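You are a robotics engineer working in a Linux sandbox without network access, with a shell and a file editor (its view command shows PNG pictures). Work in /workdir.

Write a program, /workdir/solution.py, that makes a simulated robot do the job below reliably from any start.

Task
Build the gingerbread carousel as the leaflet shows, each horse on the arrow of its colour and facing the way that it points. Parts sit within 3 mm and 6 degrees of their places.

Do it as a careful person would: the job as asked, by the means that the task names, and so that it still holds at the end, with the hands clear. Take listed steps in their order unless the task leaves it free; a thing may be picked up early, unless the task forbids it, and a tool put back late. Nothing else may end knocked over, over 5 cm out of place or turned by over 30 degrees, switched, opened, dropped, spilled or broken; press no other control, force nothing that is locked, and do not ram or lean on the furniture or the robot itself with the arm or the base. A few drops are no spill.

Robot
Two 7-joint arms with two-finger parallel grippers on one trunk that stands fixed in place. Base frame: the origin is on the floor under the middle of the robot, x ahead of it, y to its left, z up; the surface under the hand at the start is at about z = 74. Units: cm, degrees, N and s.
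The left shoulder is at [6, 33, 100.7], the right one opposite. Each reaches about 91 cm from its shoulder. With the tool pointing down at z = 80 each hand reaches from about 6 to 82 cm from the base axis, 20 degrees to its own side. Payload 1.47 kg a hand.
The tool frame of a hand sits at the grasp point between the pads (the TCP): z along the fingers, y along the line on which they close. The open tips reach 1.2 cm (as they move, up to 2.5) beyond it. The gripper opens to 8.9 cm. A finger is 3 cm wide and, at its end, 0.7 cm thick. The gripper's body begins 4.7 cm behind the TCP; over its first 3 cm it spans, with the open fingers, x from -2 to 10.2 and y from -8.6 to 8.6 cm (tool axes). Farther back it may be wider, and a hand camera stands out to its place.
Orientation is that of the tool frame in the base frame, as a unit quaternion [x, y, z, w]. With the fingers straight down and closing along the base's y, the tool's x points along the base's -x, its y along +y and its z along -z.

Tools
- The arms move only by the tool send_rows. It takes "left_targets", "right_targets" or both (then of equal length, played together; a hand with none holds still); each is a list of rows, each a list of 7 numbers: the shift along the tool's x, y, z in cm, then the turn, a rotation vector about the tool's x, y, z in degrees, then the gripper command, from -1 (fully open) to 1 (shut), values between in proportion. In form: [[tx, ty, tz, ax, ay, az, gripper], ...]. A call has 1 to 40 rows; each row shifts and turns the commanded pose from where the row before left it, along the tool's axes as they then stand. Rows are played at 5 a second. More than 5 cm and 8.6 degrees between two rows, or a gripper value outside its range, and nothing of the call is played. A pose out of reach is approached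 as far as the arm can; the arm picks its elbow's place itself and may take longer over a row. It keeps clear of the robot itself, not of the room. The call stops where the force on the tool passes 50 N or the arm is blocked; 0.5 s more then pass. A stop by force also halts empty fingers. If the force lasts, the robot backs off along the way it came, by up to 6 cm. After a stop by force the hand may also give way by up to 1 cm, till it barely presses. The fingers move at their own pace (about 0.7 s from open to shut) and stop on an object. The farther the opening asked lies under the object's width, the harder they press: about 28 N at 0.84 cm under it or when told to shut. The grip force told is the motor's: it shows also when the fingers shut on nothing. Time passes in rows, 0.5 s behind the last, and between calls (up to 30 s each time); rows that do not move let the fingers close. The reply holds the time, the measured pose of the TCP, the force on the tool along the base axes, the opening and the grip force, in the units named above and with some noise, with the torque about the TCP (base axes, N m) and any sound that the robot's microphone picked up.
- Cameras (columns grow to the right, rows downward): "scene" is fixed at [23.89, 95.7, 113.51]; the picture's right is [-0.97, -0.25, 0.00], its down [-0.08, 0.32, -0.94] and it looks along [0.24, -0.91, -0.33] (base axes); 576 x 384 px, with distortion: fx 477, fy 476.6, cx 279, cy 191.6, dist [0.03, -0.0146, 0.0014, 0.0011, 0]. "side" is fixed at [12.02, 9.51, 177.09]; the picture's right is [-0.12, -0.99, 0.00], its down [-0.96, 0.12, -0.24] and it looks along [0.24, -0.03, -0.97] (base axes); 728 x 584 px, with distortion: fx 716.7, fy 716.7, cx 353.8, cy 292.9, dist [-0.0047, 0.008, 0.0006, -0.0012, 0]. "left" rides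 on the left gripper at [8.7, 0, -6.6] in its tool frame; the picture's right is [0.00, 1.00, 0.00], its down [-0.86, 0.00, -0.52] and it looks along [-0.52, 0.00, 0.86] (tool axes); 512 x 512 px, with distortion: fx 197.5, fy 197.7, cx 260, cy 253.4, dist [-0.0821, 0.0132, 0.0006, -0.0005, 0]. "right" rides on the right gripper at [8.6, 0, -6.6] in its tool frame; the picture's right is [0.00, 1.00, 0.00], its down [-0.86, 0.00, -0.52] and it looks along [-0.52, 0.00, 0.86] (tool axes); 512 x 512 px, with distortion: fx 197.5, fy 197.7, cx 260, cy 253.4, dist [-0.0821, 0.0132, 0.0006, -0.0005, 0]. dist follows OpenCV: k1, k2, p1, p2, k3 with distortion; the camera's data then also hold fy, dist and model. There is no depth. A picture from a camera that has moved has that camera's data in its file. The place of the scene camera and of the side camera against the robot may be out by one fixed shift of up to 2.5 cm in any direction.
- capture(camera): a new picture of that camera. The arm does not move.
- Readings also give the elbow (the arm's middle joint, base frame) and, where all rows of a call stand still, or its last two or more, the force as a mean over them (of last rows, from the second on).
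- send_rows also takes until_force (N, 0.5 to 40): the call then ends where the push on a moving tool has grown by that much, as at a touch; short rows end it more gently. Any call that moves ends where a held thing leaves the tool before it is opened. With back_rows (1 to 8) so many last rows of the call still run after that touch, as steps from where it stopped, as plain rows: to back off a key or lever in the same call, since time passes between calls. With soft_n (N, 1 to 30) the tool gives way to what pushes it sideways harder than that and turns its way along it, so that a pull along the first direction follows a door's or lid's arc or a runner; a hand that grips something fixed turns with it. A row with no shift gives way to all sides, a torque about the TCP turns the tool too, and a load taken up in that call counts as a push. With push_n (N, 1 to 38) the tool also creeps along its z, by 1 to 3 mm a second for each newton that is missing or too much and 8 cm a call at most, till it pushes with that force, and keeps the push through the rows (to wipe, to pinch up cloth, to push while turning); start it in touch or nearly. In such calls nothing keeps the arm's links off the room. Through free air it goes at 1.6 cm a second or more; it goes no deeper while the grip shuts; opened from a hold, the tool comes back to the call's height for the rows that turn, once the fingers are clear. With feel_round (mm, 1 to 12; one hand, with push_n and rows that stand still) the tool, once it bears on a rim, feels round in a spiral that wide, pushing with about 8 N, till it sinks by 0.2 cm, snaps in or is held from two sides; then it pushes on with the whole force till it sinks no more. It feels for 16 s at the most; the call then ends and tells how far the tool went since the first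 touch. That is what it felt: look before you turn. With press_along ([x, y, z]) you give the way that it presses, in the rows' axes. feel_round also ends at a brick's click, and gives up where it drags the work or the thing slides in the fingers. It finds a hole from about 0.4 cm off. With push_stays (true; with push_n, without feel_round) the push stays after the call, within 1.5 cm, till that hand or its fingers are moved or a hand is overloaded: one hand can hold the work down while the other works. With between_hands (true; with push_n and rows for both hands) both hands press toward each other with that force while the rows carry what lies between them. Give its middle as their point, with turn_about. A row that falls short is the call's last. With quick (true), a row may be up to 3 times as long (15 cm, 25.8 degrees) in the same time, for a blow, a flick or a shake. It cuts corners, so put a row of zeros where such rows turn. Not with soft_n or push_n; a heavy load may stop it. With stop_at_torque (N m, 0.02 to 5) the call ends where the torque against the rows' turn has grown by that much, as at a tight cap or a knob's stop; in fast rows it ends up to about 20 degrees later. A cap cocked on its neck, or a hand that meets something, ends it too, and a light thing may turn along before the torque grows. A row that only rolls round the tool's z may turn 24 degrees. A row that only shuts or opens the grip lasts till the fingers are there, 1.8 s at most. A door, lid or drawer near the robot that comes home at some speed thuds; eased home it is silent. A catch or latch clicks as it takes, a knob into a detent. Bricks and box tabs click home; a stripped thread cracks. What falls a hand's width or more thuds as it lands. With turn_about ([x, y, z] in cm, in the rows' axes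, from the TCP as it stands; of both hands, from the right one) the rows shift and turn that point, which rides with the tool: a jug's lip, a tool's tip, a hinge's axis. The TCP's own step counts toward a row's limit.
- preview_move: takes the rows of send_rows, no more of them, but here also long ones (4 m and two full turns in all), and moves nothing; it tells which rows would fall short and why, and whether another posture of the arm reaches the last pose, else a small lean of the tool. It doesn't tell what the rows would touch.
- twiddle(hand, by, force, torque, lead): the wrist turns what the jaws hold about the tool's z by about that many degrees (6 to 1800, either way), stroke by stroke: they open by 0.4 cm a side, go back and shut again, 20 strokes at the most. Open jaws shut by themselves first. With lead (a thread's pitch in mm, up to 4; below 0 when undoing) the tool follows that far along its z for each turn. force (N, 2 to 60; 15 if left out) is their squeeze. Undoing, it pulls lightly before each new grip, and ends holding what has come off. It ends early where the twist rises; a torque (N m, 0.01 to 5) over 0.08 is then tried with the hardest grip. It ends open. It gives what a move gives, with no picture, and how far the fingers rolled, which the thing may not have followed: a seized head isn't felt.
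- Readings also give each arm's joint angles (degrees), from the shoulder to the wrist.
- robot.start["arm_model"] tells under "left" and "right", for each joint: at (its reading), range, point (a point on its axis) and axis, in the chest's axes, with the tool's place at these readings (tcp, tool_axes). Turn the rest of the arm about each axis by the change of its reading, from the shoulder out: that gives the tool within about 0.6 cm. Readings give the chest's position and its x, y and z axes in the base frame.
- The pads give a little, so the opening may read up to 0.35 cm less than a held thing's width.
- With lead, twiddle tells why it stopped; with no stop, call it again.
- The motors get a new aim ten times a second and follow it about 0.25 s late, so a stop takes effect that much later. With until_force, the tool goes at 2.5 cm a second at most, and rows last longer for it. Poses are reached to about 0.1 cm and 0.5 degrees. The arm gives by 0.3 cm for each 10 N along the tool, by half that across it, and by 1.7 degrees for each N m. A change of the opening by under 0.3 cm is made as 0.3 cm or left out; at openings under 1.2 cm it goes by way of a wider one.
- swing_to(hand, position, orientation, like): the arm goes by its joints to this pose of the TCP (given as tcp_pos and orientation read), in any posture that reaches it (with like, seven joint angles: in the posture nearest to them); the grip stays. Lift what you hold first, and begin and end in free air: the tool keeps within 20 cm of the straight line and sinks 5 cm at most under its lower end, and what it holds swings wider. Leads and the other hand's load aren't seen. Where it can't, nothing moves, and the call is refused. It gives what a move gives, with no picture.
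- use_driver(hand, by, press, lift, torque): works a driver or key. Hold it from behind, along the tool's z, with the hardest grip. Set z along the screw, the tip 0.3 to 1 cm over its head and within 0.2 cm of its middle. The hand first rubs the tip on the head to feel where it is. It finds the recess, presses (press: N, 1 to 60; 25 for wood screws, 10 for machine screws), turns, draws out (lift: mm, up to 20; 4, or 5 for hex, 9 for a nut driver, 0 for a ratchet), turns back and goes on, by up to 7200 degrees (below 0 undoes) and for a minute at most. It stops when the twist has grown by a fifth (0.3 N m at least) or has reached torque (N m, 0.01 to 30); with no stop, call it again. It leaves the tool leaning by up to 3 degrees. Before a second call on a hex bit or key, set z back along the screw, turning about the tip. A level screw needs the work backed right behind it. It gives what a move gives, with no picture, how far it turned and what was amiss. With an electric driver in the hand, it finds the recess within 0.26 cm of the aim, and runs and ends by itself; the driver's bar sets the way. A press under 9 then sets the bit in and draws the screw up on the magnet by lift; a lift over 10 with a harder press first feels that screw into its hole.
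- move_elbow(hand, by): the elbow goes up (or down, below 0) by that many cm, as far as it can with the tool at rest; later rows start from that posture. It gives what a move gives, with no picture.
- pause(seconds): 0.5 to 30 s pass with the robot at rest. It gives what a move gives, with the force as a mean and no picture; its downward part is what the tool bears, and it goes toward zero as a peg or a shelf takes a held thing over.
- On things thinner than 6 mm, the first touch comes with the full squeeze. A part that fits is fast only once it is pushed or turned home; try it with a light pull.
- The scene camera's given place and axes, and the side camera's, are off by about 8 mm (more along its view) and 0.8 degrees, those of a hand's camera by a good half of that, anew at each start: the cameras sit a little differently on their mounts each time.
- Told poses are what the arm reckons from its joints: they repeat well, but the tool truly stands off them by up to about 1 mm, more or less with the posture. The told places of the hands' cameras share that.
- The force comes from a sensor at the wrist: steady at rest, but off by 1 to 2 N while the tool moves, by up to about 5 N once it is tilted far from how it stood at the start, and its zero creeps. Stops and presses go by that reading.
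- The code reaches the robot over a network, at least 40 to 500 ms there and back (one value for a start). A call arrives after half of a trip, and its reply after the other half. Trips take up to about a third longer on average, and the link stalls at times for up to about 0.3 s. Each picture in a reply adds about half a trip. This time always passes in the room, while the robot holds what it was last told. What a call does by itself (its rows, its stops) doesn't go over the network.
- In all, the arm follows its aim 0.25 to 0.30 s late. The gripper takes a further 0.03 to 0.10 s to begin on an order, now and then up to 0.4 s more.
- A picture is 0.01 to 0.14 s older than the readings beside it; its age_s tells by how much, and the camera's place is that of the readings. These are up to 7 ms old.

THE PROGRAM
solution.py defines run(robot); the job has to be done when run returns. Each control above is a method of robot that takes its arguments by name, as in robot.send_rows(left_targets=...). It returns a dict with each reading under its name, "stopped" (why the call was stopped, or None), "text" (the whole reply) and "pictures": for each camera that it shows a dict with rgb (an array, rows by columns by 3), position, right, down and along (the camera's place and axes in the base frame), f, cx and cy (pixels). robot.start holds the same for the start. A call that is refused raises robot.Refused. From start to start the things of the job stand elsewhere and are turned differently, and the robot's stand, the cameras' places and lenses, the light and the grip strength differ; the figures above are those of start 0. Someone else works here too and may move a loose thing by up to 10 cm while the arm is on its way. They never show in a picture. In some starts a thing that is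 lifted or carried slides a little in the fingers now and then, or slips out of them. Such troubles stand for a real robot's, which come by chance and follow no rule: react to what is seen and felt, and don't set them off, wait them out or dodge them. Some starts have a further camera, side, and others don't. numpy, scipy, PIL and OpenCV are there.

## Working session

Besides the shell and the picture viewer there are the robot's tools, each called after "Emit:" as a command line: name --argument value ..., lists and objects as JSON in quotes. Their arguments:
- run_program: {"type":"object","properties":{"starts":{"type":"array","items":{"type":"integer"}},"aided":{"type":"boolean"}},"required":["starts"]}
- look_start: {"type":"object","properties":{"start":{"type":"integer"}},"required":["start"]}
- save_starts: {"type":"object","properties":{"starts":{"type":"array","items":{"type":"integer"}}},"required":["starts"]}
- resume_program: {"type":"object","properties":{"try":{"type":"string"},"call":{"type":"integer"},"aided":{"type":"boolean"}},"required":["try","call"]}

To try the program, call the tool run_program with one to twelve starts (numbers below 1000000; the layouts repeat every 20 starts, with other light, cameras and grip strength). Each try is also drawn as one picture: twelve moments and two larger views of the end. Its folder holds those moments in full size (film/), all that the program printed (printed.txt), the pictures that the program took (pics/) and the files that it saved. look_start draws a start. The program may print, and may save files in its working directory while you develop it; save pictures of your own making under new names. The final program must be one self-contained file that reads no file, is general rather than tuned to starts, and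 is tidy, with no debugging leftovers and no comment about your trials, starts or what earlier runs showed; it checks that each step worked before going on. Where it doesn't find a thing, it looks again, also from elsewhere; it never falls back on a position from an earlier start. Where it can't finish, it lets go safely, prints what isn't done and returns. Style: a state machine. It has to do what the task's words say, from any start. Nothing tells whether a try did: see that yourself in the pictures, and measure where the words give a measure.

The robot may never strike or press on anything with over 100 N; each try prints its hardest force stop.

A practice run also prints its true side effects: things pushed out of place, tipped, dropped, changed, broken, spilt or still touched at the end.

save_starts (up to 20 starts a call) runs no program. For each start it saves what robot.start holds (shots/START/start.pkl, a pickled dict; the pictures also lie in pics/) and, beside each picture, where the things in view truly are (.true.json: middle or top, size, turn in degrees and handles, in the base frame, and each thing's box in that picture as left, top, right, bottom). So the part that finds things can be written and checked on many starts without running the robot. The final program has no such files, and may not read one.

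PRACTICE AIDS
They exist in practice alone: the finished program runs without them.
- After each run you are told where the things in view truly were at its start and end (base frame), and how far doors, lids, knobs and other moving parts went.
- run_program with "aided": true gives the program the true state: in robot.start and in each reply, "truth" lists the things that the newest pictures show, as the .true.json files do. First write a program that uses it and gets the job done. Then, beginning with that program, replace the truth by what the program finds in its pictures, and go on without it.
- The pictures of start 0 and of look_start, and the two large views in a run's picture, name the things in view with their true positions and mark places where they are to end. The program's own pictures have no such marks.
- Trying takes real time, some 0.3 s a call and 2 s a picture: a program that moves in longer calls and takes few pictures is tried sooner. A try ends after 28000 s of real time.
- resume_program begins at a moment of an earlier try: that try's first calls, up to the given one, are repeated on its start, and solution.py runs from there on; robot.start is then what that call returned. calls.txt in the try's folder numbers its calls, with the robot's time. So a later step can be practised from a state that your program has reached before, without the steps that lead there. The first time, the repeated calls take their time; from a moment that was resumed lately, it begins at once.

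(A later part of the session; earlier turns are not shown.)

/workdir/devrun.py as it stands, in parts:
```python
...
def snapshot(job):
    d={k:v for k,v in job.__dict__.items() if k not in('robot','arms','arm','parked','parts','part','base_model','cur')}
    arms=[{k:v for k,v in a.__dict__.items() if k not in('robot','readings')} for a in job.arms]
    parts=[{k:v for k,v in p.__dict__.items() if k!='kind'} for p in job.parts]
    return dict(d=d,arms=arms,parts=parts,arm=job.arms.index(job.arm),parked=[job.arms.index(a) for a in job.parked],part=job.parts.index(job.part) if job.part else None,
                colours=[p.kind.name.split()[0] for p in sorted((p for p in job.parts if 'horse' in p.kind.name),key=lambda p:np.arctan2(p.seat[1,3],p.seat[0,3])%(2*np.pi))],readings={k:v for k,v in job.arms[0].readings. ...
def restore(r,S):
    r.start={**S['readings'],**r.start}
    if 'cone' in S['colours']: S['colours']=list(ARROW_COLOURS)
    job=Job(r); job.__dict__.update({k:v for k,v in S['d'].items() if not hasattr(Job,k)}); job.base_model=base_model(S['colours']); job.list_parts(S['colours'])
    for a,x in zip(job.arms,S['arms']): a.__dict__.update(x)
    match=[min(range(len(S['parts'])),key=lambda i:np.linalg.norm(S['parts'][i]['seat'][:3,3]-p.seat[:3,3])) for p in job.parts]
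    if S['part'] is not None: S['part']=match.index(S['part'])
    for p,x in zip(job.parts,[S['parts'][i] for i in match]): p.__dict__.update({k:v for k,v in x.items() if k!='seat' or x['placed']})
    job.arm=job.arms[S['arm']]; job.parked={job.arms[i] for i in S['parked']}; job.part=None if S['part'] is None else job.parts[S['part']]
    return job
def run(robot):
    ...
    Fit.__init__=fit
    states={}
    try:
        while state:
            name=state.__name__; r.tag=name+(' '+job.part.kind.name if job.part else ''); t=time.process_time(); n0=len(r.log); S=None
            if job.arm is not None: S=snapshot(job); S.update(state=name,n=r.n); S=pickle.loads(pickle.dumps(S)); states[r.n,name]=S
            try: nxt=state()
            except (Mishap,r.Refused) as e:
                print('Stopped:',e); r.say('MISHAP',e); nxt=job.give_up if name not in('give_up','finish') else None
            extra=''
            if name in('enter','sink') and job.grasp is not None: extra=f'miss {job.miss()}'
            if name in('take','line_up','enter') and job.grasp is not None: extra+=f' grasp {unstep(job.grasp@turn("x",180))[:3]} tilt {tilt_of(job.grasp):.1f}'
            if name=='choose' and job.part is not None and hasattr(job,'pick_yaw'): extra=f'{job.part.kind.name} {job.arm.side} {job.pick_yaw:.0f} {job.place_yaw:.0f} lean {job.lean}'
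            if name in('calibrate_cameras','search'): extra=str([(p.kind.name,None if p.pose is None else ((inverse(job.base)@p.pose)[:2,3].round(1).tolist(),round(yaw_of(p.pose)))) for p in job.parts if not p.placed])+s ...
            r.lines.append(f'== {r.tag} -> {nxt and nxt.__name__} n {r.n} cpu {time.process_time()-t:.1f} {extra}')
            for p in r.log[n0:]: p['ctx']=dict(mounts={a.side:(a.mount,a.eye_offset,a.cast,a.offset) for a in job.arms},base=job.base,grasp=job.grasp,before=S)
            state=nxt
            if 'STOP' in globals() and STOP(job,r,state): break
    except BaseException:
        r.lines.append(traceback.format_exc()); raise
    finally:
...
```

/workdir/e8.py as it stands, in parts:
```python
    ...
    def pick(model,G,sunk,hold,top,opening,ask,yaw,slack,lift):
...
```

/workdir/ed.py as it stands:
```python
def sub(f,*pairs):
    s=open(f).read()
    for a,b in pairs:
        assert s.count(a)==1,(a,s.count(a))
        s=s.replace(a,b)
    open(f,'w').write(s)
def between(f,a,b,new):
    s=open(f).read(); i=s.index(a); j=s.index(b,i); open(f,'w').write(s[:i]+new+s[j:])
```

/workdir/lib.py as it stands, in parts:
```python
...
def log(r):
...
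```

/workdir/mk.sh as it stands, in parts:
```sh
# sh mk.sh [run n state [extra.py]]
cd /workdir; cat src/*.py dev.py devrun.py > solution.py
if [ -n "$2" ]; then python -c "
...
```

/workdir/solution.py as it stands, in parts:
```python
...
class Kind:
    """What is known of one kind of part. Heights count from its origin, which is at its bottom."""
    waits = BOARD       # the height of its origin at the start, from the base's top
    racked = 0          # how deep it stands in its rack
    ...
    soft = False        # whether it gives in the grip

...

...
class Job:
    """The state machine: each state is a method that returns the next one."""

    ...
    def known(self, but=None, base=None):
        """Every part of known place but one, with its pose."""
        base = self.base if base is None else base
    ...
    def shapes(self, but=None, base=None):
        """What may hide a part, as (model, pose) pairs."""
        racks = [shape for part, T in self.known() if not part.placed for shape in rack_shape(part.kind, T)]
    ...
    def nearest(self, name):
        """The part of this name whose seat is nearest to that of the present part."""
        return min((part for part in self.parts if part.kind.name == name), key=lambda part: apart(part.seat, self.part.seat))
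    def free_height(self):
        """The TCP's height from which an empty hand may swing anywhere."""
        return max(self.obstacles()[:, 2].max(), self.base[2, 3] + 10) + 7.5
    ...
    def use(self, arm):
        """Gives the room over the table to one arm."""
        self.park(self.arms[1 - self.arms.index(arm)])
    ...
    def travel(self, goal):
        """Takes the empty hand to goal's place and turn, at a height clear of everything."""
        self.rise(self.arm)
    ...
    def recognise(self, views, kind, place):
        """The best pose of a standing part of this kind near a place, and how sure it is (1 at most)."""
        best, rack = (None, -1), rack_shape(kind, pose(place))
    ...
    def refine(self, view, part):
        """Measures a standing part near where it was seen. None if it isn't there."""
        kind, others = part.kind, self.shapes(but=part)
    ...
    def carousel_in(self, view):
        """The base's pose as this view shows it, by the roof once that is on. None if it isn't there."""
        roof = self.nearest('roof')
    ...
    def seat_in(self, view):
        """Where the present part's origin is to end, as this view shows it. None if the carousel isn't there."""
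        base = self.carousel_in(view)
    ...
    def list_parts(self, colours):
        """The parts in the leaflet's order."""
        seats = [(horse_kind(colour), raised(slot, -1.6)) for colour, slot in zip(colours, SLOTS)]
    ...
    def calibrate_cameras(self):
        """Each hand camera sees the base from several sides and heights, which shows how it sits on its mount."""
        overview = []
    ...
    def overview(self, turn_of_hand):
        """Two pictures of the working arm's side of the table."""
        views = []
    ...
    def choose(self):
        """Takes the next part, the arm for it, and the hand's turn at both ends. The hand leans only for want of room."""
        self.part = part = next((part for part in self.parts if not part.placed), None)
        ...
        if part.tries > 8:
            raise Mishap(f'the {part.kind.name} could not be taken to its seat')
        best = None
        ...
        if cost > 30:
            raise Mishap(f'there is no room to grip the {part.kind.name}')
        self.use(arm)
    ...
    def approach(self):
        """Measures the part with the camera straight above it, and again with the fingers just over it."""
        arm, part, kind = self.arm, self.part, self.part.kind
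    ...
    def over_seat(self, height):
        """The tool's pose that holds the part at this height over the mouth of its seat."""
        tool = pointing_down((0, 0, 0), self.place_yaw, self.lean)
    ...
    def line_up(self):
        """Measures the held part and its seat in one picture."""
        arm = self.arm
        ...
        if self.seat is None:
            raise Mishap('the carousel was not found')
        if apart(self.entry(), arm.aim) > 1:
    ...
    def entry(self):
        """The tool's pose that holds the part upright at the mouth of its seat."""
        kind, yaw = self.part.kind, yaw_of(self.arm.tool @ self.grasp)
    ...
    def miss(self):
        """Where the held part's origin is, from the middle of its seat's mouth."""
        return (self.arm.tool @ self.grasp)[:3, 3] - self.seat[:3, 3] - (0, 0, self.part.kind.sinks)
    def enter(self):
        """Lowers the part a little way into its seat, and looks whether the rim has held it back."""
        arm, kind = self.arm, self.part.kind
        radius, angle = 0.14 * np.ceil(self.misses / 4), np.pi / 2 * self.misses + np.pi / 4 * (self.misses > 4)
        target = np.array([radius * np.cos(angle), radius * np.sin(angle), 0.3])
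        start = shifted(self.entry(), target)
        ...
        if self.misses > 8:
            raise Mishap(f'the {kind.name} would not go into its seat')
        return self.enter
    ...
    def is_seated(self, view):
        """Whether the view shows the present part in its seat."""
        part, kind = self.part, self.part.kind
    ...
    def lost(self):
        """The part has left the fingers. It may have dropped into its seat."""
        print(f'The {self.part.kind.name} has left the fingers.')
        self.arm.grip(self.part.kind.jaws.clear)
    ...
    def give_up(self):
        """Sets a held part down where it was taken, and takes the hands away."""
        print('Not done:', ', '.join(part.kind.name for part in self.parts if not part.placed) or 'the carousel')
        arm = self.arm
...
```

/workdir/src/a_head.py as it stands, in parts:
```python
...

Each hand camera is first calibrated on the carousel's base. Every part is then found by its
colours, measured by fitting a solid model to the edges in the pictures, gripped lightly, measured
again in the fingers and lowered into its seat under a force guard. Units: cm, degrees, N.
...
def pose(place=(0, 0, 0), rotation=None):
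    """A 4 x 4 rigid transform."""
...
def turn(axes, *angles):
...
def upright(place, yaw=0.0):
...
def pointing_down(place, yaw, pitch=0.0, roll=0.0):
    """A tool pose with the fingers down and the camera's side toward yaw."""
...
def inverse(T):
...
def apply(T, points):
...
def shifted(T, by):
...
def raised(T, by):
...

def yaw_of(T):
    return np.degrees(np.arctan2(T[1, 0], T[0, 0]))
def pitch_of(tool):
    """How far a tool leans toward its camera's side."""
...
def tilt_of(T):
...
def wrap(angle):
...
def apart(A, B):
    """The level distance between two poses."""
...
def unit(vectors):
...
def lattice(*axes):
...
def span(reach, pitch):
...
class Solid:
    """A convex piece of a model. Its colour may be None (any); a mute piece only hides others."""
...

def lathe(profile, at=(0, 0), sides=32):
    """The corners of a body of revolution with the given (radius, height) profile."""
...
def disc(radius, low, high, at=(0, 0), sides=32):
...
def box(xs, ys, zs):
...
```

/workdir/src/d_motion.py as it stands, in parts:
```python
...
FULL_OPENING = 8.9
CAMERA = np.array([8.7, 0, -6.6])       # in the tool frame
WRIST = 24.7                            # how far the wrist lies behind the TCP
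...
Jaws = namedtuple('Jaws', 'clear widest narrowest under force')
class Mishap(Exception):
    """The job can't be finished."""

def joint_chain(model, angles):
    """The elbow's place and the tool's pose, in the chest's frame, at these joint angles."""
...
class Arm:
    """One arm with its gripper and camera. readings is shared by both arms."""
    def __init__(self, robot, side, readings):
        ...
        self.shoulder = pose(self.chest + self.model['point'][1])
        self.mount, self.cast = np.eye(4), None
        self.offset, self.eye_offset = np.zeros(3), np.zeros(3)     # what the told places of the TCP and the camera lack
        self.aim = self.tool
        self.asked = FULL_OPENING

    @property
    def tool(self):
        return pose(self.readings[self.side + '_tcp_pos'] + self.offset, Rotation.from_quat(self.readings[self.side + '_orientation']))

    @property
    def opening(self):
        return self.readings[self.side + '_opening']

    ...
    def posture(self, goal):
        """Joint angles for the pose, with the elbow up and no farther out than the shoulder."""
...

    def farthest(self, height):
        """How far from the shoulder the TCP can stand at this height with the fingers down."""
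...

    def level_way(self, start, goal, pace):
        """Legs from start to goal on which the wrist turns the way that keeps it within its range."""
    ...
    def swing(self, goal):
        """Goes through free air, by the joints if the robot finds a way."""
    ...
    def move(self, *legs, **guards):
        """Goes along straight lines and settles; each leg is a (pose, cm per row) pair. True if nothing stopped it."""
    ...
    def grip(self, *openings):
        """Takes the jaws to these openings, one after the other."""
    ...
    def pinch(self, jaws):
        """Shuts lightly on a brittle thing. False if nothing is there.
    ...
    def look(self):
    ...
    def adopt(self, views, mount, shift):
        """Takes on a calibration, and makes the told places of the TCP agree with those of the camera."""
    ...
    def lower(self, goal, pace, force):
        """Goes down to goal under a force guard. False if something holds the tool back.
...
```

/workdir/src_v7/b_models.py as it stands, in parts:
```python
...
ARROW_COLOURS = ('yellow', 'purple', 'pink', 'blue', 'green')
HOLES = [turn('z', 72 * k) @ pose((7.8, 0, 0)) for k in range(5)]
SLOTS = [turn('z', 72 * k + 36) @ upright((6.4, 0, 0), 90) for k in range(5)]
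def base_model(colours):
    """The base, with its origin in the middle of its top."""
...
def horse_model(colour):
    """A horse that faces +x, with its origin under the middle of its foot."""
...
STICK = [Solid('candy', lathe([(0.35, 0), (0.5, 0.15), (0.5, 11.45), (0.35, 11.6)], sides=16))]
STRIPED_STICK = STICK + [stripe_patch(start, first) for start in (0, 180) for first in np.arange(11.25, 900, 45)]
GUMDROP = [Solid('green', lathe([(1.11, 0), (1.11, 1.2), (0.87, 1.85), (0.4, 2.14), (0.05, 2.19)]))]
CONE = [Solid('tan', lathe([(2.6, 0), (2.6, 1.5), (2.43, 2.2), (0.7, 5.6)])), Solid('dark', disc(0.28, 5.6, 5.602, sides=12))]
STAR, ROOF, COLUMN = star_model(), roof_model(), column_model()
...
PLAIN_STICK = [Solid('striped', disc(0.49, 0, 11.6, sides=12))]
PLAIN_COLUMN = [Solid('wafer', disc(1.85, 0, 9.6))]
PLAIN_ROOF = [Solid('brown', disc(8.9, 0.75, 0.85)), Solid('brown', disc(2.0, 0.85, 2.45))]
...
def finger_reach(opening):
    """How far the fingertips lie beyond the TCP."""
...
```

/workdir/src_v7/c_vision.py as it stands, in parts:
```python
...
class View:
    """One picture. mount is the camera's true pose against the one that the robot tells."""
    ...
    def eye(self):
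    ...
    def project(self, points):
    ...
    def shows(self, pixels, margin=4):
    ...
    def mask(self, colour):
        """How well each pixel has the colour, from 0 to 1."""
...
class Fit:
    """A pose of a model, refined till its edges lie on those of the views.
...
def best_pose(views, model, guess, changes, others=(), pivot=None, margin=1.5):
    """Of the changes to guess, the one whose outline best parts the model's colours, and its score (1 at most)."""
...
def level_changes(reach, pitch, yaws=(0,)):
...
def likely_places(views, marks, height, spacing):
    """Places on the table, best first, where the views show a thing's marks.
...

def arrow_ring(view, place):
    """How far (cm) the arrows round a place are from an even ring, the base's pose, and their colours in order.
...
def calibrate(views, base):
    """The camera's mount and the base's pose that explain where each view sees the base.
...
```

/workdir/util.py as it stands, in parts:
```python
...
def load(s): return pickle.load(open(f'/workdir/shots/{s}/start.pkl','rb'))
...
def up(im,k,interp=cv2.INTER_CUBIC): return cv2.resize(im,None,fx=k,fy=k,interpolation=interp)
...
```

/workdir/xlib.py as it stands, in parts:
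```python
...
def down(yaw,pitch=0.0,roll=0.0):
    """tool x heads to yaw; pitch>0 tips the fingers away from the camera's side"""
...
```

View /workdir/v/a.png

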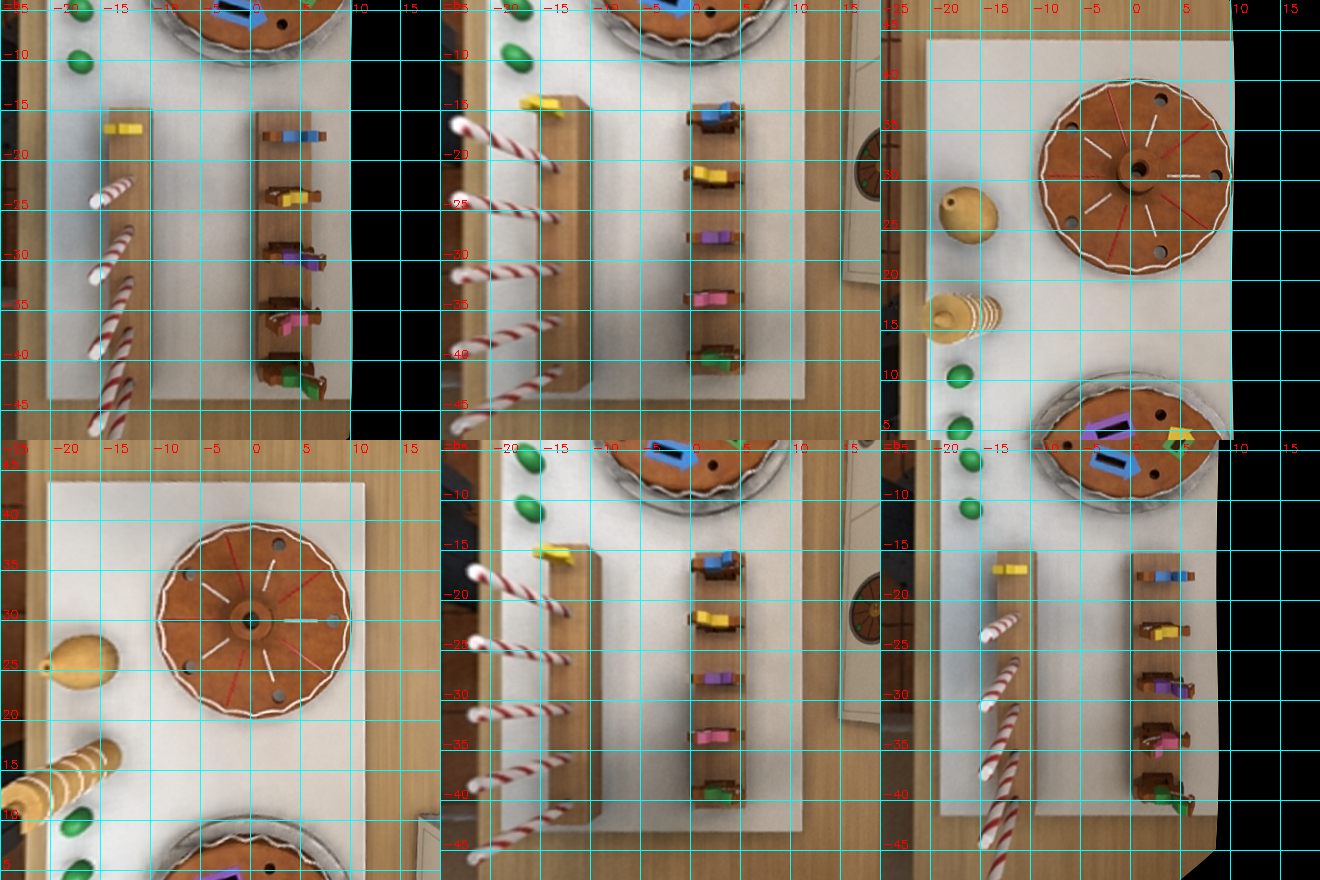

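```bash
cd /workdir; rm -rf src_v8; cp -r src src_v8; python - <<'E'
from ed import *
sub('src/c_vision.py',('''def arrow_ring(view, place):''','''class Clue:
    """Where a view shows some colours, apart from the known (model, pose) pairs. The first colour is the telling one."""

    def __init__(self, view, colours, known):
        cover = np.zeros(view.rgb.shape[:2], np.uint8)
        for model, T in known:
            for piece in model:
                if piece.radius < 8:
                    corners = np.clip(view.project(apply(T, piece.points)), -3000, 3000).astype(np.int32)
                    cv2.fillConvexPoly(cover, cv2.convexHull(corners), 1)
        cover[int(view.open_rows):] = 1
        self.view, self.clear = view, 1 - cv2.dilate(cover, np.ones((5, 5))).astype(np.float32)
        self.masks = [view.mask(colour) * self.clear for colour in colours]

    def at(self, image, points):
        """The image's values where the view shows these points; 0 outside it."""
        column, row = np.moveaxis(np.clip(self.view.project(points) + 1.5, 0, np.add(image.shape[::-1], 1)).astype(int), -1, 0)
        return np.pad(image, 1)[row, column]


def blobs(clues, points, size):
    """Of the points, those at which the views agree on a patch of the telling colour of about this size, best first."""
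    total = seen = 0
    for clue in clues:
        width = size * clue.view.focal[0] / (clue.view.eye[2] - points[:, 2].min()) / 3
        patch = cv2.GaussianBlur(clue.masks[0], (0, 0), width) - cv2.GaussianBlur(clue.masks[0], (0, 0), 4 * width)
        total, seen = total + clue.at(np.sqrt(np.maximum(patch, 0)), points), seen + clue.at(clue.clear, points)
    score, places = total / (seen + 0.7), []
    while score.max() > 0.2 and len(places) < 5:
        places.append(points[score.argmax()])
        score[np.linalg.norm(points[:, :2] - places[-1][:2], axis=1) < 3] = 0
    return places


def tumbled_poses(clues, samples, place, floor):
    """Poses, best first, that put a thing's sample points (an array for each colour) where the views show their colours.

    Many poses near the place climb side by side, so that rival poses survive.
    """
    random, middle = np.random.default_rng(0), samples[0].mean(0)
    images = [[cv2.GaussianBlur(mask + 0.4 * (1 - clue.clear), (0, 0), 1) - 0.4 for mask in clue.masks] for clue in clues]

    def score(turns, places):
        total = 0
        for k, group in enumerate(samples):
            points = np.einsum('nij,kj->nki', turns.as_matrix(), group - middle) + places[:, None]
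            total += np.mean([clue.at(image[k], points).mean(1) for clue, image in zip(clues, images)], axis=0) / (1 + k)
            total -= 0.2 * np.maximum(floor - points[..., 2].min(1), 0)
        return total

    turns, places = Rotation.random(8000, random), place + random.normal(0, 0.5, (8000, 3))
    best = np.argsort(-score(turns, places))[:150]
    for width in np.geomspace(1, 0.06, 16):
        kept, noise = np.repeat(best, 12), random.normal(0, width, (len(best) * 12, 6))
        noise[::12] = 0
        turns, places = Rotation.from_rotvec(0.25 * noise[:, 3:]) * turns[kept], places[kept] + 0.6 * noise[:, :3]
        scores = score(turns, places)
        best = 12 * np.arange(len(best)) + scores.reshape(-1, 12).argmax(1)
    return [pose(places[k], turns[k]) @ pose(-middle) for k in best[np.argsort(-scores[best])]]


def arrow_ring(view, place):'''))
E
cat > t.py <<'E'
from lib import *
L=log('029_start24'); print([(p['n'],p['tag']) for p in L][:22])
E
python t.py; sed -n 1,75p src/e_job.py | head -5
```

```text
[(3, 'calibrate_cameras'), (5, 'calibrate_cameras'), (7, 'calibrate_cameras'), (9, 'calibrate_cameras'), (11, 'calibrate_cameras'), (14, 'calibrate_cameras'), (18, 'calibrate_cameras'), (21, 'calibrate_cameras'), (23, 'calibrate_cameras'), (26, 'calibrate_cameras'), (28, 'calibrate_cameras'), (30, 'calibrate_cameras'), (32, 'calibrate_cameras'), (34, 'calibrate_cameras'), (37, 'calibrate_cameras'), (41, 'calibrate_cameras'), (44, 'calibrate_cameras'), (46, 'calibrate_cameras'), (49, 'approach yellow horse'), (51, 'approach yellow horse'), (57, 'line_up yellow horse'), (64, 'enter yellow horse')]
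# ----------------------------------------------------------------------------------- the job

BASE_HEIGHT = 78.4      # first guess at the base's top; the calibration measures it
BOARD = -3.0            # the board's top, from the base's top
```

```bash
cd /workdir; cat > src/e_job.py <<'E'
# ------------------------------------------------------------------------ the kinds of parts

BASE_HEIGHT = 78.4      # first guess at the base's top; the calibration measures it
BOARD = -3.0            # the board's top, from the base's top
LEANS = -55, 35         # how far a hand may lean with its fingertips on the board


class Kind:
    """What is known of one kind of part. Heights count from its origin, which is at its bottom."""
    waits = BOARD       # the height of its origin at the start, from the base's top
    racked = 0          # how deep it stands in its rack
    host = None         # the kind that it goes onto, if not the base
    sinks = 1.6         # how far it goes down from the first touch of its seat
    floor = 1.7         # the height of what lies under the fingertips when it is seated
    symmetry = 0        # the turn that leaves it the same; 0 if it is round
    sway = 14           # how far it may pivot between the pads
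    soft = False        # whether it gives in the grip
    waist = 0.9         # the height at which it is gripped when it has fallen over
    girth = 0.4         # half its thickness there
    edge_jaws = None    # the grip across its edges, if it is flat
    rights = 3          # the tilt from which it rights itself on the board; None if it can't stand there

    def __init__(self, name, model, marks, hold, jaws, mate, **traits):
        self.name, self.model, self.marks, self.jaws = name, model, marks, jaws
        self.hold = hold                    # the height of the TCP in the grip
        self.mate = mate                    # the radius of what fits its seat
        self.plain = self.fine = model      # for the search, and for close views
        self.__dict__.update(traits)
        self.points = np.vstack([piece.points for piece in model])
        self.height = self.points[:, 2].max()
        self.radius = np.hypot(*self.points[:, :2].T).max()
        self.flat = self.edge_jaws is not None
        self.tips = hold - finger_reach(jaws.widest)
        self.colours = list(dict.fromkeys([marks[0][0]] + [piece.colour for piece in self.plain if piece.colour == 'brown']))

    def grip_pose(self, T, yaw, lean):
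        """The tool's pose in the grip on a part that stands at T."""
        tool = corner_grip((*T[:2, 3], T[2, 3] + self.tips), yaw, lean, self.jaws)
        return T @ inverse(upright(T[:3, 3], yaw_of(T))) @ tool


def horse_kind(colour):
    return Kind(colour + ' horse', horse_model(colour), [(colour, 4.3, 0, 0.8), (colour, 4.7, 0.8, 0.3)],
                5.6, Jaws(2.0, 0.9, 0.9, 0.085, 2), 1.5,
                waits=-2.4, racked=1.2, symmetry=360, edge_jaws=Jaws(4.4, 3.05, 2.7, 0.085, 2))


KINDS = {kind.name: kind for kind in (
    Kind('column', COLUMN, [('wafer', z, 0.8, 0.9) for z in (1, 3, 5, 7)] + [('tan', 9.6, 0.8, 0.9), ('wafer', 0, 3, -0.3)],
         8.8, Jaws(5.0, 3.6, 3.5, 0.085, 2), 1.8, plain=PLAIN_COLUMN, waist=5.2, girth=1.8, rights=10),
    Kind('stick', STICK, [('striped', z, radius, share) for z in range(3, 12) for radius, share in ((0, 0.9), (1.6, -1))],
         10.0, Jaws(2.2, 1.0, 1.0, 0.215, 3), 0.5,
         waits=-1.6, racked=1.6, plain=PLAIN_STICK, fine=STRIPED_STICK, waist=7.5, girth=0.5),
    Kind('roof', ROOF, [('brown', 0.8, 4.5, 0.8), ('brown', 0.8, 7, 0.8), ('white', 0, 11.5, 0.8)],
         3.3, Jaws(5.4, 4.02, 3.95, 0.18, 2.8), 7.8, sinks=2.0, floor=0.85, symmetry=72, soft=True, plain=PLAIN_ROOF, girth=8),
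    Kind('gumdrop', GUMDROP, [('green', 0.8, 0.4, 0.9), ('green', 1.6, 0, 0.9)],
         2.75, Jaws(3.5, 2.24, 2.08, 0.085, 1.6), 0.55, host='stick', sinks=1.2, floor=0.1, sway=0, girth=1.1, rights=35),
    Kind('cone', CONE, [('tan', 1, 1.6, 0.9), ('tan', 3, 0.8, 0.9), ('tan', 5, 0, 0.9)],
         2.5, Jaws(6.5, 5.22, 4.95, 0.085, 2), 2.05, host='roof', floor=0.15, sway=18, waist=1.2, girth=2.3, rights=35),
    Kind('star', STAR, [('yellow', 3.6, 0, 0.9), ('yellow', 3.9, 0.5, 0.6)],
         5.5, Jaws(2.0, 0.8, 0.8, 0.085, 2), 0.26, host='cone', waits=-1.6, racked=1.7, symmetry=180, sway=0,
         waist=4.1, rights=None, edge_jaws=Jaws(4.6, 3.3, 2.7, 0.085, 2)))}
BASE_MARKS = [(colour, 0, 6.4, 0.05) for colour in ARROW_COLOURS] + [('brown', 0, 3.4, 0.8)]


class Part:
    """One part. seat is its place in the base's frame, and pose is where it was seen to wait (None: unknown).

    Once it has strayed, last is the place where it was last known to be.
    """

    def __init__(self, kind, seat):
        self.kind, self.seat, self.pose, self.last, self.placed, self.tries = kind, seat, None, None, False, 0


def slack(level, height, tilt=0, yaw=3):
    return level, level, height, tilt, tilt, yaw


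def rack_shape(kind, place):
    """The top of the rack round a part that waits at this place, as a list of (model, pose) pairs."""
    return [([Solid(None, disc(2.2, -0.5, kind.racked, sides=8))], pose(place))] if kind.racked else []


def recognise(views, kind, place):
    """The best pose of a standing part of this kind near a place, and how sure it is (1 at most)."""
    best, rack = (None, -1), rack_shape(kind, place)
    for yaw in np.arange(0, kind.symmetry or 1, 15 if kind.flat else 6):
        found = best_pose(views, kind.plain, upright(place, yaw), level_changes(0.9, 0.3), rack, margin=2)
        best = max(best, found, key=lambda entry: entry[1])
    if best[1] < 0.3:
        return best[0], 0
    fit = Fit(views, kind.model, best[0], slack(0.3, 0.02), rack)
    return fit.pose, best[1] * fit.support


def recognise_tumbled(clues, kind, place, floor, others):
    """The best fit of a part of this kind near a place, whichever way it lies."""
    samples, fits, tried = [inner_points(kind.plain, colour) for colour in kind.colours], [], []
    axes = slice(0 if kind.symmetry else 2, 3)
    for T in tumbled_poses(clues, samples, place, floor):
        if len(tried) < 6 and all(abs(T - U)[:3, axes].max() > 0.4 for U in tried):
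            tried.append(T)
            fits.append(Fit([clue.view for clue in clues], kind.model, T, slack(0.4, 0.4, 8, 8), others,
                            T @ pose((0, 0, kind.height / 2)), reaches=(4, 3, 2, 1.5)))
    return max(fits, key=lambda fit: fit.met * fit.support)


def with_spin(views, kind, T, others):
    """T, spun about its axis so that a stick's stripes agree with the views."""
    if kind.fine is kind.model:
        return T
    trials = [best_pose(views, kind.fine, T @ turn('z', yaw), level_changes(0, 1), others) for yaw in range(0, 180, 12)]
    return max(trials, key=lambda trial: trial[1])[0]


def nearest_views(views, place, count=3):
    return sorted((view for view in views if view.shows(view.project(place), 25)),
                  key=lambda view: np.linalg.norm(view.eye - place))[:count]


# ----------------------------------------------------------------------------------- the job

BASE_OUTLINE = np.vstack([disc(10.8, BOARD, -2.5)] + [lathe([(radius, 0)]) for radius in (2.5, 5, 7.5, 9.5)])
LEAFLET = np.array([(14.6 + 0.58 * up, y, up - 4) for up in range(0, 28, 3) for y in range(-18, 25, 3)])
BOARD_PLACES = lattice(np.arange(-17, 9, 2.5), span(40, 2.5), [BOARD])
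TABLE_ROOM = lattice(np.arange(-23, 14, 0.5), span(48, 0.5), np.arange(BOARD - 0.8, 15, 0.6))


class Job:
    """The state machine: each state is a method that returns the next one."""

    def __init__(self, robot):
        self.robot, readings = robot, dict(robot.start)
        self.arms = [Arm(robot, 'right', readings), Arm(robot, 'left', readings)]
        self.views = [View(picture) for picture in robot.start['pictures'].values()]
        self.parts, self.racks, self.parked, self.starts = [], [], set(), 0
        self.board = self.base = self.base_model = None     # the base's pose at first and now, and its model
        self.arm = self.part = self.jaws = None             # what is in use
        self.pick_yaw = self.place_yaw = self.lean = None   # the hand's turn at the part and at its seat, and its lean
        self.pick = self.put = None                         # the tool's pose at the grip, and where a fallen part is set down
        self.grasp = self.seat = None                       # the held part's pose in the tool frame, and its seat as seen
        self.misses = 0

    def run(self):
        state = self.find_base
        while state:
            try:
                state = state()
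            except (Mishap, self.robot.Refused) as reason:
                print('Stopped:', reason)
                state = self.give_up if state not in (self.give_up, self.finish) else None

    # ---- what is where

    def known(self, but=None, base=None):
        """Every part of known place but one, with its pose."""
        base = self.base if base is None else base
        return [(part, base @ part.seat if part.placed else part.pose) for part in self.parts
                if part is not but and (part.placed or part.pose is not None)]

    def shapes(self, but=None, base=None):
        """What may hide a part, as (model, pose) pairs."""
        racks = [shape for kind, place in self.racks for shape in rack_shape(kind, place)]
        return [(part.kind.model, T) for part, T in self.known(but, base)] + racks

    def obstacles(self, but=None):
        racks = [place + lattice(span(2, 1), span(2.5, 1.25), [kind.racked]) for kind, place in self.racks]
        return np.vstack([apply(self.base, BASE_OUTLINE)] + [apply(T, part.kind.points) for part, T in self.known(but)] + racks)

    def surroundings(self):
        """What the hand has to keep clear of while it works on the present part."""
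        return np.vstack([self.obstacles(but=self.part), apply(self.board, LEAFLET)])

    def nearest(self, name):
        """The part of this name whose seat is nearest to that of the present part."""
        return min((part for part in self.parts if part.kind.name == name), key=lambda part: apart(part.seat, self.part.seat))

    def is_vacant(self, T):
        taken = [(self.base, 10.5)] + [(U, 10 if part.kind.name == 'roof' else 1.6) for part, U in self.known()]
        return all(apart(T, U) > radius for U, radius in taken)

    def spot(self, views):
        """Gives every waiting part of unknown place the best place at which the views show one of its kind."""
        wanted = [part for part in self.parts if part.pose is None and part.last is None and not part.placed]
        for kind in sorted(dict.fromkeys(part.kind for part in wanted), key=lambda kind: -kind.radius):
            places = likely_places(views, kind.marks, self.base[2, 3] + kind.waits, max(2.2, kind.radius))
            found = [recognise(nearest_views(views, place), kind, place) for place in places
                     if nearest_views(views, place) and self.is_vacant(pose(place))]
            found = [T for T, sureness in sorted(found, key=lambda entry: -entry[1]) if sureness > 0.2]
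            found = [T for k, T in enumerate(found) if self.is_vacant(T) and all(apart(T, U) > 1.5 for U in found[:k])]
            parts = [part for part in wanted if part.kind is kind]
            for part, T in zip(parts, sorted(found[:len(parts)], key=lambda T: apart(T, self.base))):
                part.pose = T
                if kind.racked and not part.tries:
                    self.racks.append((kind, T[:3, 3]))

    def hunt(self, views, near=None):
        """The present part's pose, however it stands or lies, anywhere or near a place. None if the views don't show it."""
        kind, others = self.part.kind, [(self.base_model[:1], self.base)] + self.shapes(but=self.part)
        known = [(self.base_model, self.base)] + [(part.kind.model, T) for part, T in self.known(but=self.part)]
        clues = {view: Clue(view, kind.colours, known) for view in views}
        room = apply(self.board, TABLE_ROOM)
        room = room if near is None else room[np.linalg.norm(room - near, axis=1) < 4]
        best = None
        for place in blobs(clues.values(), room, max(2 * kind.girth, 1.5)):
            nearest = [clues[view] for view in nearest_views(views, place, 4)]
            if len(nearest) > 1:
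                fit = recognise_tumbled(nearest, kind, place, self.board[2, 3] + BOARD - 1.4, others)
                if fit.support > 0.4 and (best is None or fit.support > best.support):
                    best = fit
            if best and best.support > 0.6:
                break
        return best and best.pose

    def refine(self, view, part):
        """Measures a standing part near where it was seen. None if it isn't there."""
        kind, others = part.kind, self.shapes(but=part)
        fit = Fit([view], kind.model, part.pose, slack(0.3, 0.02), others)
        if fit.support < 0.7:
            T, _ = best_pose([view], kind.model, part.pose, level_changes(0.6, 0.15, span(6, 3) if kind.symmetry else [0]), others)
            fit = max(fit, Fit([view], kind.model, T, slack(0.3, 0.02), others), key=lambda fit: fit.support)
        return fit.pose if fit.support > 0.4 else None

    def carousel_in(self, view, reaches=(0.45,)):
        """The base's pose as this view shows it, by the roof once that is on. None if it isn't there."""
        roof = self.nearest('roof')
        model, seat = (ROOF, roof.seat) if roof.placed else (self.base_model, np.eye(4))
        others = self.shapes(but=roof if roof.placed else None)
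        for reach in reaches:
            T, _ = best_pose([view], model, self.base @ seat, level_changes(reach, 0.15 if reach < 1 else 0.25), others)
            fit = Fit([view], model, T, (0.3, 0.3, 0.15, 0.3, 0.3, 0.7), others)
            if fit.support > 0.5:
                return fit.pose @ inverse(seat)
        return None

    def seat_in(self, view):
        """Where the present part's origin is to end, as this view shows it. None if the carousel isn't there."""
        base = self.carousel_in(view, (0.45, 11))
        if base is None:
            return None
        self.base = upright((*base[:2, 3], self.base[2, 3]), yaw_of(base))
        seat = base @ self.part.seat
        if self.part.kind.host:
            host = self.nearest(self.part.kind.host)
            T = Fit([view], host.kind.model, base @ host.seat, slack(0.15, 0.02, yaw=0.5), self.shapes(host, base)).pose
            seat = upright((*T[:2, 3], seat[2, 3]), yaw_of(seat))
        return seat

    def is_seated(self, view):
        """Whether the view shows the present part in its seat."""
        part, kind = self.part, self.part.kind
        base = self.base if kind.name == 'roof' else self.carousel_in(view)
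        if base is None:
            return False
        others = [(self.base_model[:1], base)] + self.shapes(part, base)
        fit = Fit([view], kind.fine, base @ part.seat, slack(0.1, 0.2, 1, 2), others)
        seat = inverse(base) @ fit.pose
        if (fit.support < 0.5 or apart(seat, part.seat) > 0.27 or not -0.35 < seat[2, 3] - part.seat[2, 3] < 0.25
                or np.linalg.norm(fit.change[3:6]) > 4.5):
            return False
        if kind.name in ('roof', 'cone'):
            part.seat = upright((*seat[:2, 3], part.seat[2, 3]), yaw_of(seat))
        return True

    # ---- getting about

    def free_height(self):
        """The TCP's height from which an empty hand may swing anywhere."""
        return max(self.obstacles()[:, 2].max(), self.base[2, 3] + 10) + 7.5

    def rise(self, arm):
        if arm.aim[2, 3] < self.free_height() - 0.5:
            arm.move((arm.within_reach(at_height(arm.aim, self.free_height())), 3))

    def park(self, arm):
        if arm not in self.parked:
            self.rise(arm)
            y = arm.sign * max(28 if arm.side == 'right' else 45, arm.sign * self.base[1, 3] + 42)
            arm.swing(pointing_down((35, y, self.base[2, 3] + 30), 0))
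            self.parked.add(arm)

    def use(self, arm):
        """Gives the room over the table to one arm."""
        self.park(self.arms[1 - self.arms.index(arm)])
        self.parked.discard(arm)
        self.arm = arm

    def travel(self, goal):
        """Takes the empty hand to goal's place and turn, at a height clear of everything."""
        self.rise(self.arm)
        self.arm.swing(self.arm.within_reach(at_height(goal, max(goal[2, 3], self.free_height()))))

    def overview(self, turn_of_hand):
        """Two pictures of the working arm's side of the table."""
        views = []
        for ahead, aside in ((-13, 18), (-1, 30)):
            self.travel(pointing_down(self.board[:3, 3] + (ahead, self.arm.sign * aside, 24), turn_of_hand))
            views.append(self.arm.look())
        return views

    def views_round(self, place, height):
        """Pictures of a place from three sides, with the TCP at least this high over it and clear of everything."""
        self.use(min(self.arms, key=lambda arm: abs(apart(pose(place), arm.shoulder) - 45) - 5 * (arm is self.arm)))
        arm, points, views = self.arm, self.surroundings(), []
        for yaw in (-120, 0, 120):
            station = arm.within_reach(pointing_down(place + (0, 0, height), arm.heading(pose(place)) + yaw))
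            while hand_clearance(station, arm.opening, points) < 1.5 and station[2, 3] < self.free_height():
                station = arm.within_reach(raised(station, 1.5))
            self.travel(station)
            if arm.aim[2, 3] > station[2, 3] + 0.5:
                arm.move((station, 2))
            views.append(arm.look())
        return views

    def cost(self, arm, tool, jaws, points):
        """How awkward a pose of the tool is, by the room round the hand, the wrist's turn and the arm's reach."""
        wrist = tool @ pose((0, 0, -WRIST))
        twist, reach = abs(wrap(yaw_of(tool) - arm.heading(wrist))), apart(wrist, arm.shoulder)
        points = points[points[:, 2] > lowest_tip(tool, jaws.widest) - 0.05]
        return (20 * max(0, 1.0 - hand_clearance(tool, jaws.clear, points)) + twist / 300 + max(0, twist - 150) / 4
                + max(0, reach - 58) / 3 + max(0, 26 - reach) / 3 + reach / 100 + 0.15 * (arm is not self.arm)
                + 3 * max(0, self.board[1, 3] - 48 - wrist[1, 3]))

    # ---- getting ready

    def find_base(self):
        """Finds the base in the pictures at hand, else in new ones."""
        self.starts += 1
        if self.starts > 4:
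            raise Mishap('the base could not be measured')
        for place in likely_places(self.views, BASE_MARKS, BASE_HEIGHT, 8)[:3]:
            misfit, base, colours = min((arrow_ring(view, place) for view in self.views), key=lambda entry: entry[0])
            if misfit < 0.8:
                self.board = self.base = base
                self.base_model, self.parts = base_model(colours), list_parts(colours)
                return self.calibrate_cameras
        return self.look_for_base

    def look_for_base(self):
        self.views, self.parked = [], set()
        for arm in self.arms:
            for y in (8, 32):
                arm.swing(pointing_down((34 + 3 * self.starts, arm.sign * y, BASE_HEIGHT + 30), -arm.sign * 20 * self.starts))
                self.views.append(arm.look())
        return self.find_base

    def calibrate_cameras(self):
        """Each hand camera sees the base from several sides and heights, which shows how it sits on its mount."""
        overview = []
        for arm in self.arms:
            self.use(arm)
            arm.forget()
            fits = []
            for station in calibration_stations(arm, self.base):
                self.travel(station)
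                if arm.aim[2, 3] > station[2, 3] + 0.1:
                    arm.move((station, 2.5))
                view = arm.look()
                T, _ = best_pose([view], self.base_model, self.base, level_changes(3, 0.25, span(3, 3)), margin=2)
                fit = Fit([view], self.base_model, T, (1, 1, 1, 2, 2, 2), reaches=(4, 3, 2, 1.5))
                if fit.support > 0.6:
                    fits.append((view, fit))
            mount, base, misfit = calibrate(fits, self.base) if len(fits) > 4 else (None, None, np.inf)
            if misfit > 2.5 or (overview and apart(base, self.base) > 0.7):
                self.rise(arm)
                return self.look_for_base
            if not overview:
                self.board = self.base = base
            arm.adopt([view for view, _ in fits], mount, self.base[:3, 3] - base[:3, 3])
            overview += self.overview(0)
        self.spot(overview)
        return self.choose

    # ---- taking a part

    def plans(self, lean):
        """The ways to take the present part to its seat with this lean: (cost, arm, turn at the part, turn at the seat)."""
        part, kind = self.part, self.part.kind
        seat, points, plans = self.base @ part.seat, self.surroundings(), []

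        def cost(arm, T, yaw):
            beside = np.linalg.norm(points[:, :2] - T[:2, 3], axis=1) > kind.mate + 0.5
            return self.cost(arm, kind.grip_pose(T, yaw, lean), kind.jaws, points[beside])

        for arm in self.arms:
            picks = yaw_of(part.pose) + np.arange(0, 360, 180 if kind.flat else kind.symmetry or 15)
            pick_costs = [cost(arm, part.pose, yaw) for yaw in picks]
            if kind.symmetry:
                plans += [(price + cost(arm, seat, yaw + turned), arm, yaw, yaw + turned) for price, yaw in zip(pick_costs, picks)
                          for turned in yaw_of(seat) - yaw_of(part.pose) + np.arange(0, 360, kind.symmetry)]
            else:
                plans += [(min(pick_costs) + cost(arm, seat, yaw), arm, picks[np.argmin(pick_costs)], yaw) for yaw in picks]
        return plans

    def choose(self):
        """Takes the next part, the arm for it, and the hand's turn at both ends. The hand leans only for want of room."""
        self.part = part = next((part for part in self.parts if not part.placed), None)
        if part is None:
            return self.finish
        if part.pose is None:
            return self.search
        part.tries += 1
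        if part.tries > 10:
            raise Mishap(f'the {part.kind.name} could not be taken to its seat')
        if part.pose[2, 2] < np.cos(np.radians(45 if part.kind.name == 'roof' else 22)):
            return self.plan_righting
        best = None
        for lean in (0, 10, 20, 30):
            cost, *plan = min(self.plans(lean), key=lambda plan: plan[0])
            if best is None or cost < best[0] - 2:
                best = cost, *plan, lean
            if best[0] < 12:
                break
        cost, arm, self.pick_yaw, self.place_yaw, self.lean = best
        if cost > 40:
            raise Mishap(f'there is no room to grip the {part.kind.name}')
        self.use(arm)
        self.jaws = part.kind.jaws
        return self.approach

    def approach(self):
        """Measures the part with the camera straight above it, and again with the fingers just over it."""
        arm, part, kind = self.arm, self.part, self.part.kind
        self.travel(pointing_down(part.pose[:3, 3], self.pick_yaw) @ pose(CAMERA * [-0.8, 0, 0]))
        arm.asked, views, others = self.jaws.clear, [arm.look()], self.shapes(but=part)
        seen = self.refine(views[0], part)
        if seen is None:
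            self.miss_part()
            self.spot(views)
            return self.choose
        self.pick_yaw += wrap(yaw_of(seen) - yaw_of(part.pose))
        over = shifted(kind.grip_pose(seen, self.pick_yaw, self.lean), seen[:3, 2] * (kind.height + 3.6 - kind.hold))
        part.pose = seen
        arm.move((at_height(over, max(over[2, 3], self.free_height() - 4)), 2.5), (over, 2))
        views.append(arm.look())
        if Fit(views[1:], kind.model, seen, slack(0.15, 0.02), others).support < 0.4:
            if part.tries > 2:
                self.miss_part()
            return self.choose
        part.pose = Fit(views, kind.fine, with_spin(views[1:], kind, seen, others), slack(0.2, 0.06, yaw=8), others).pose
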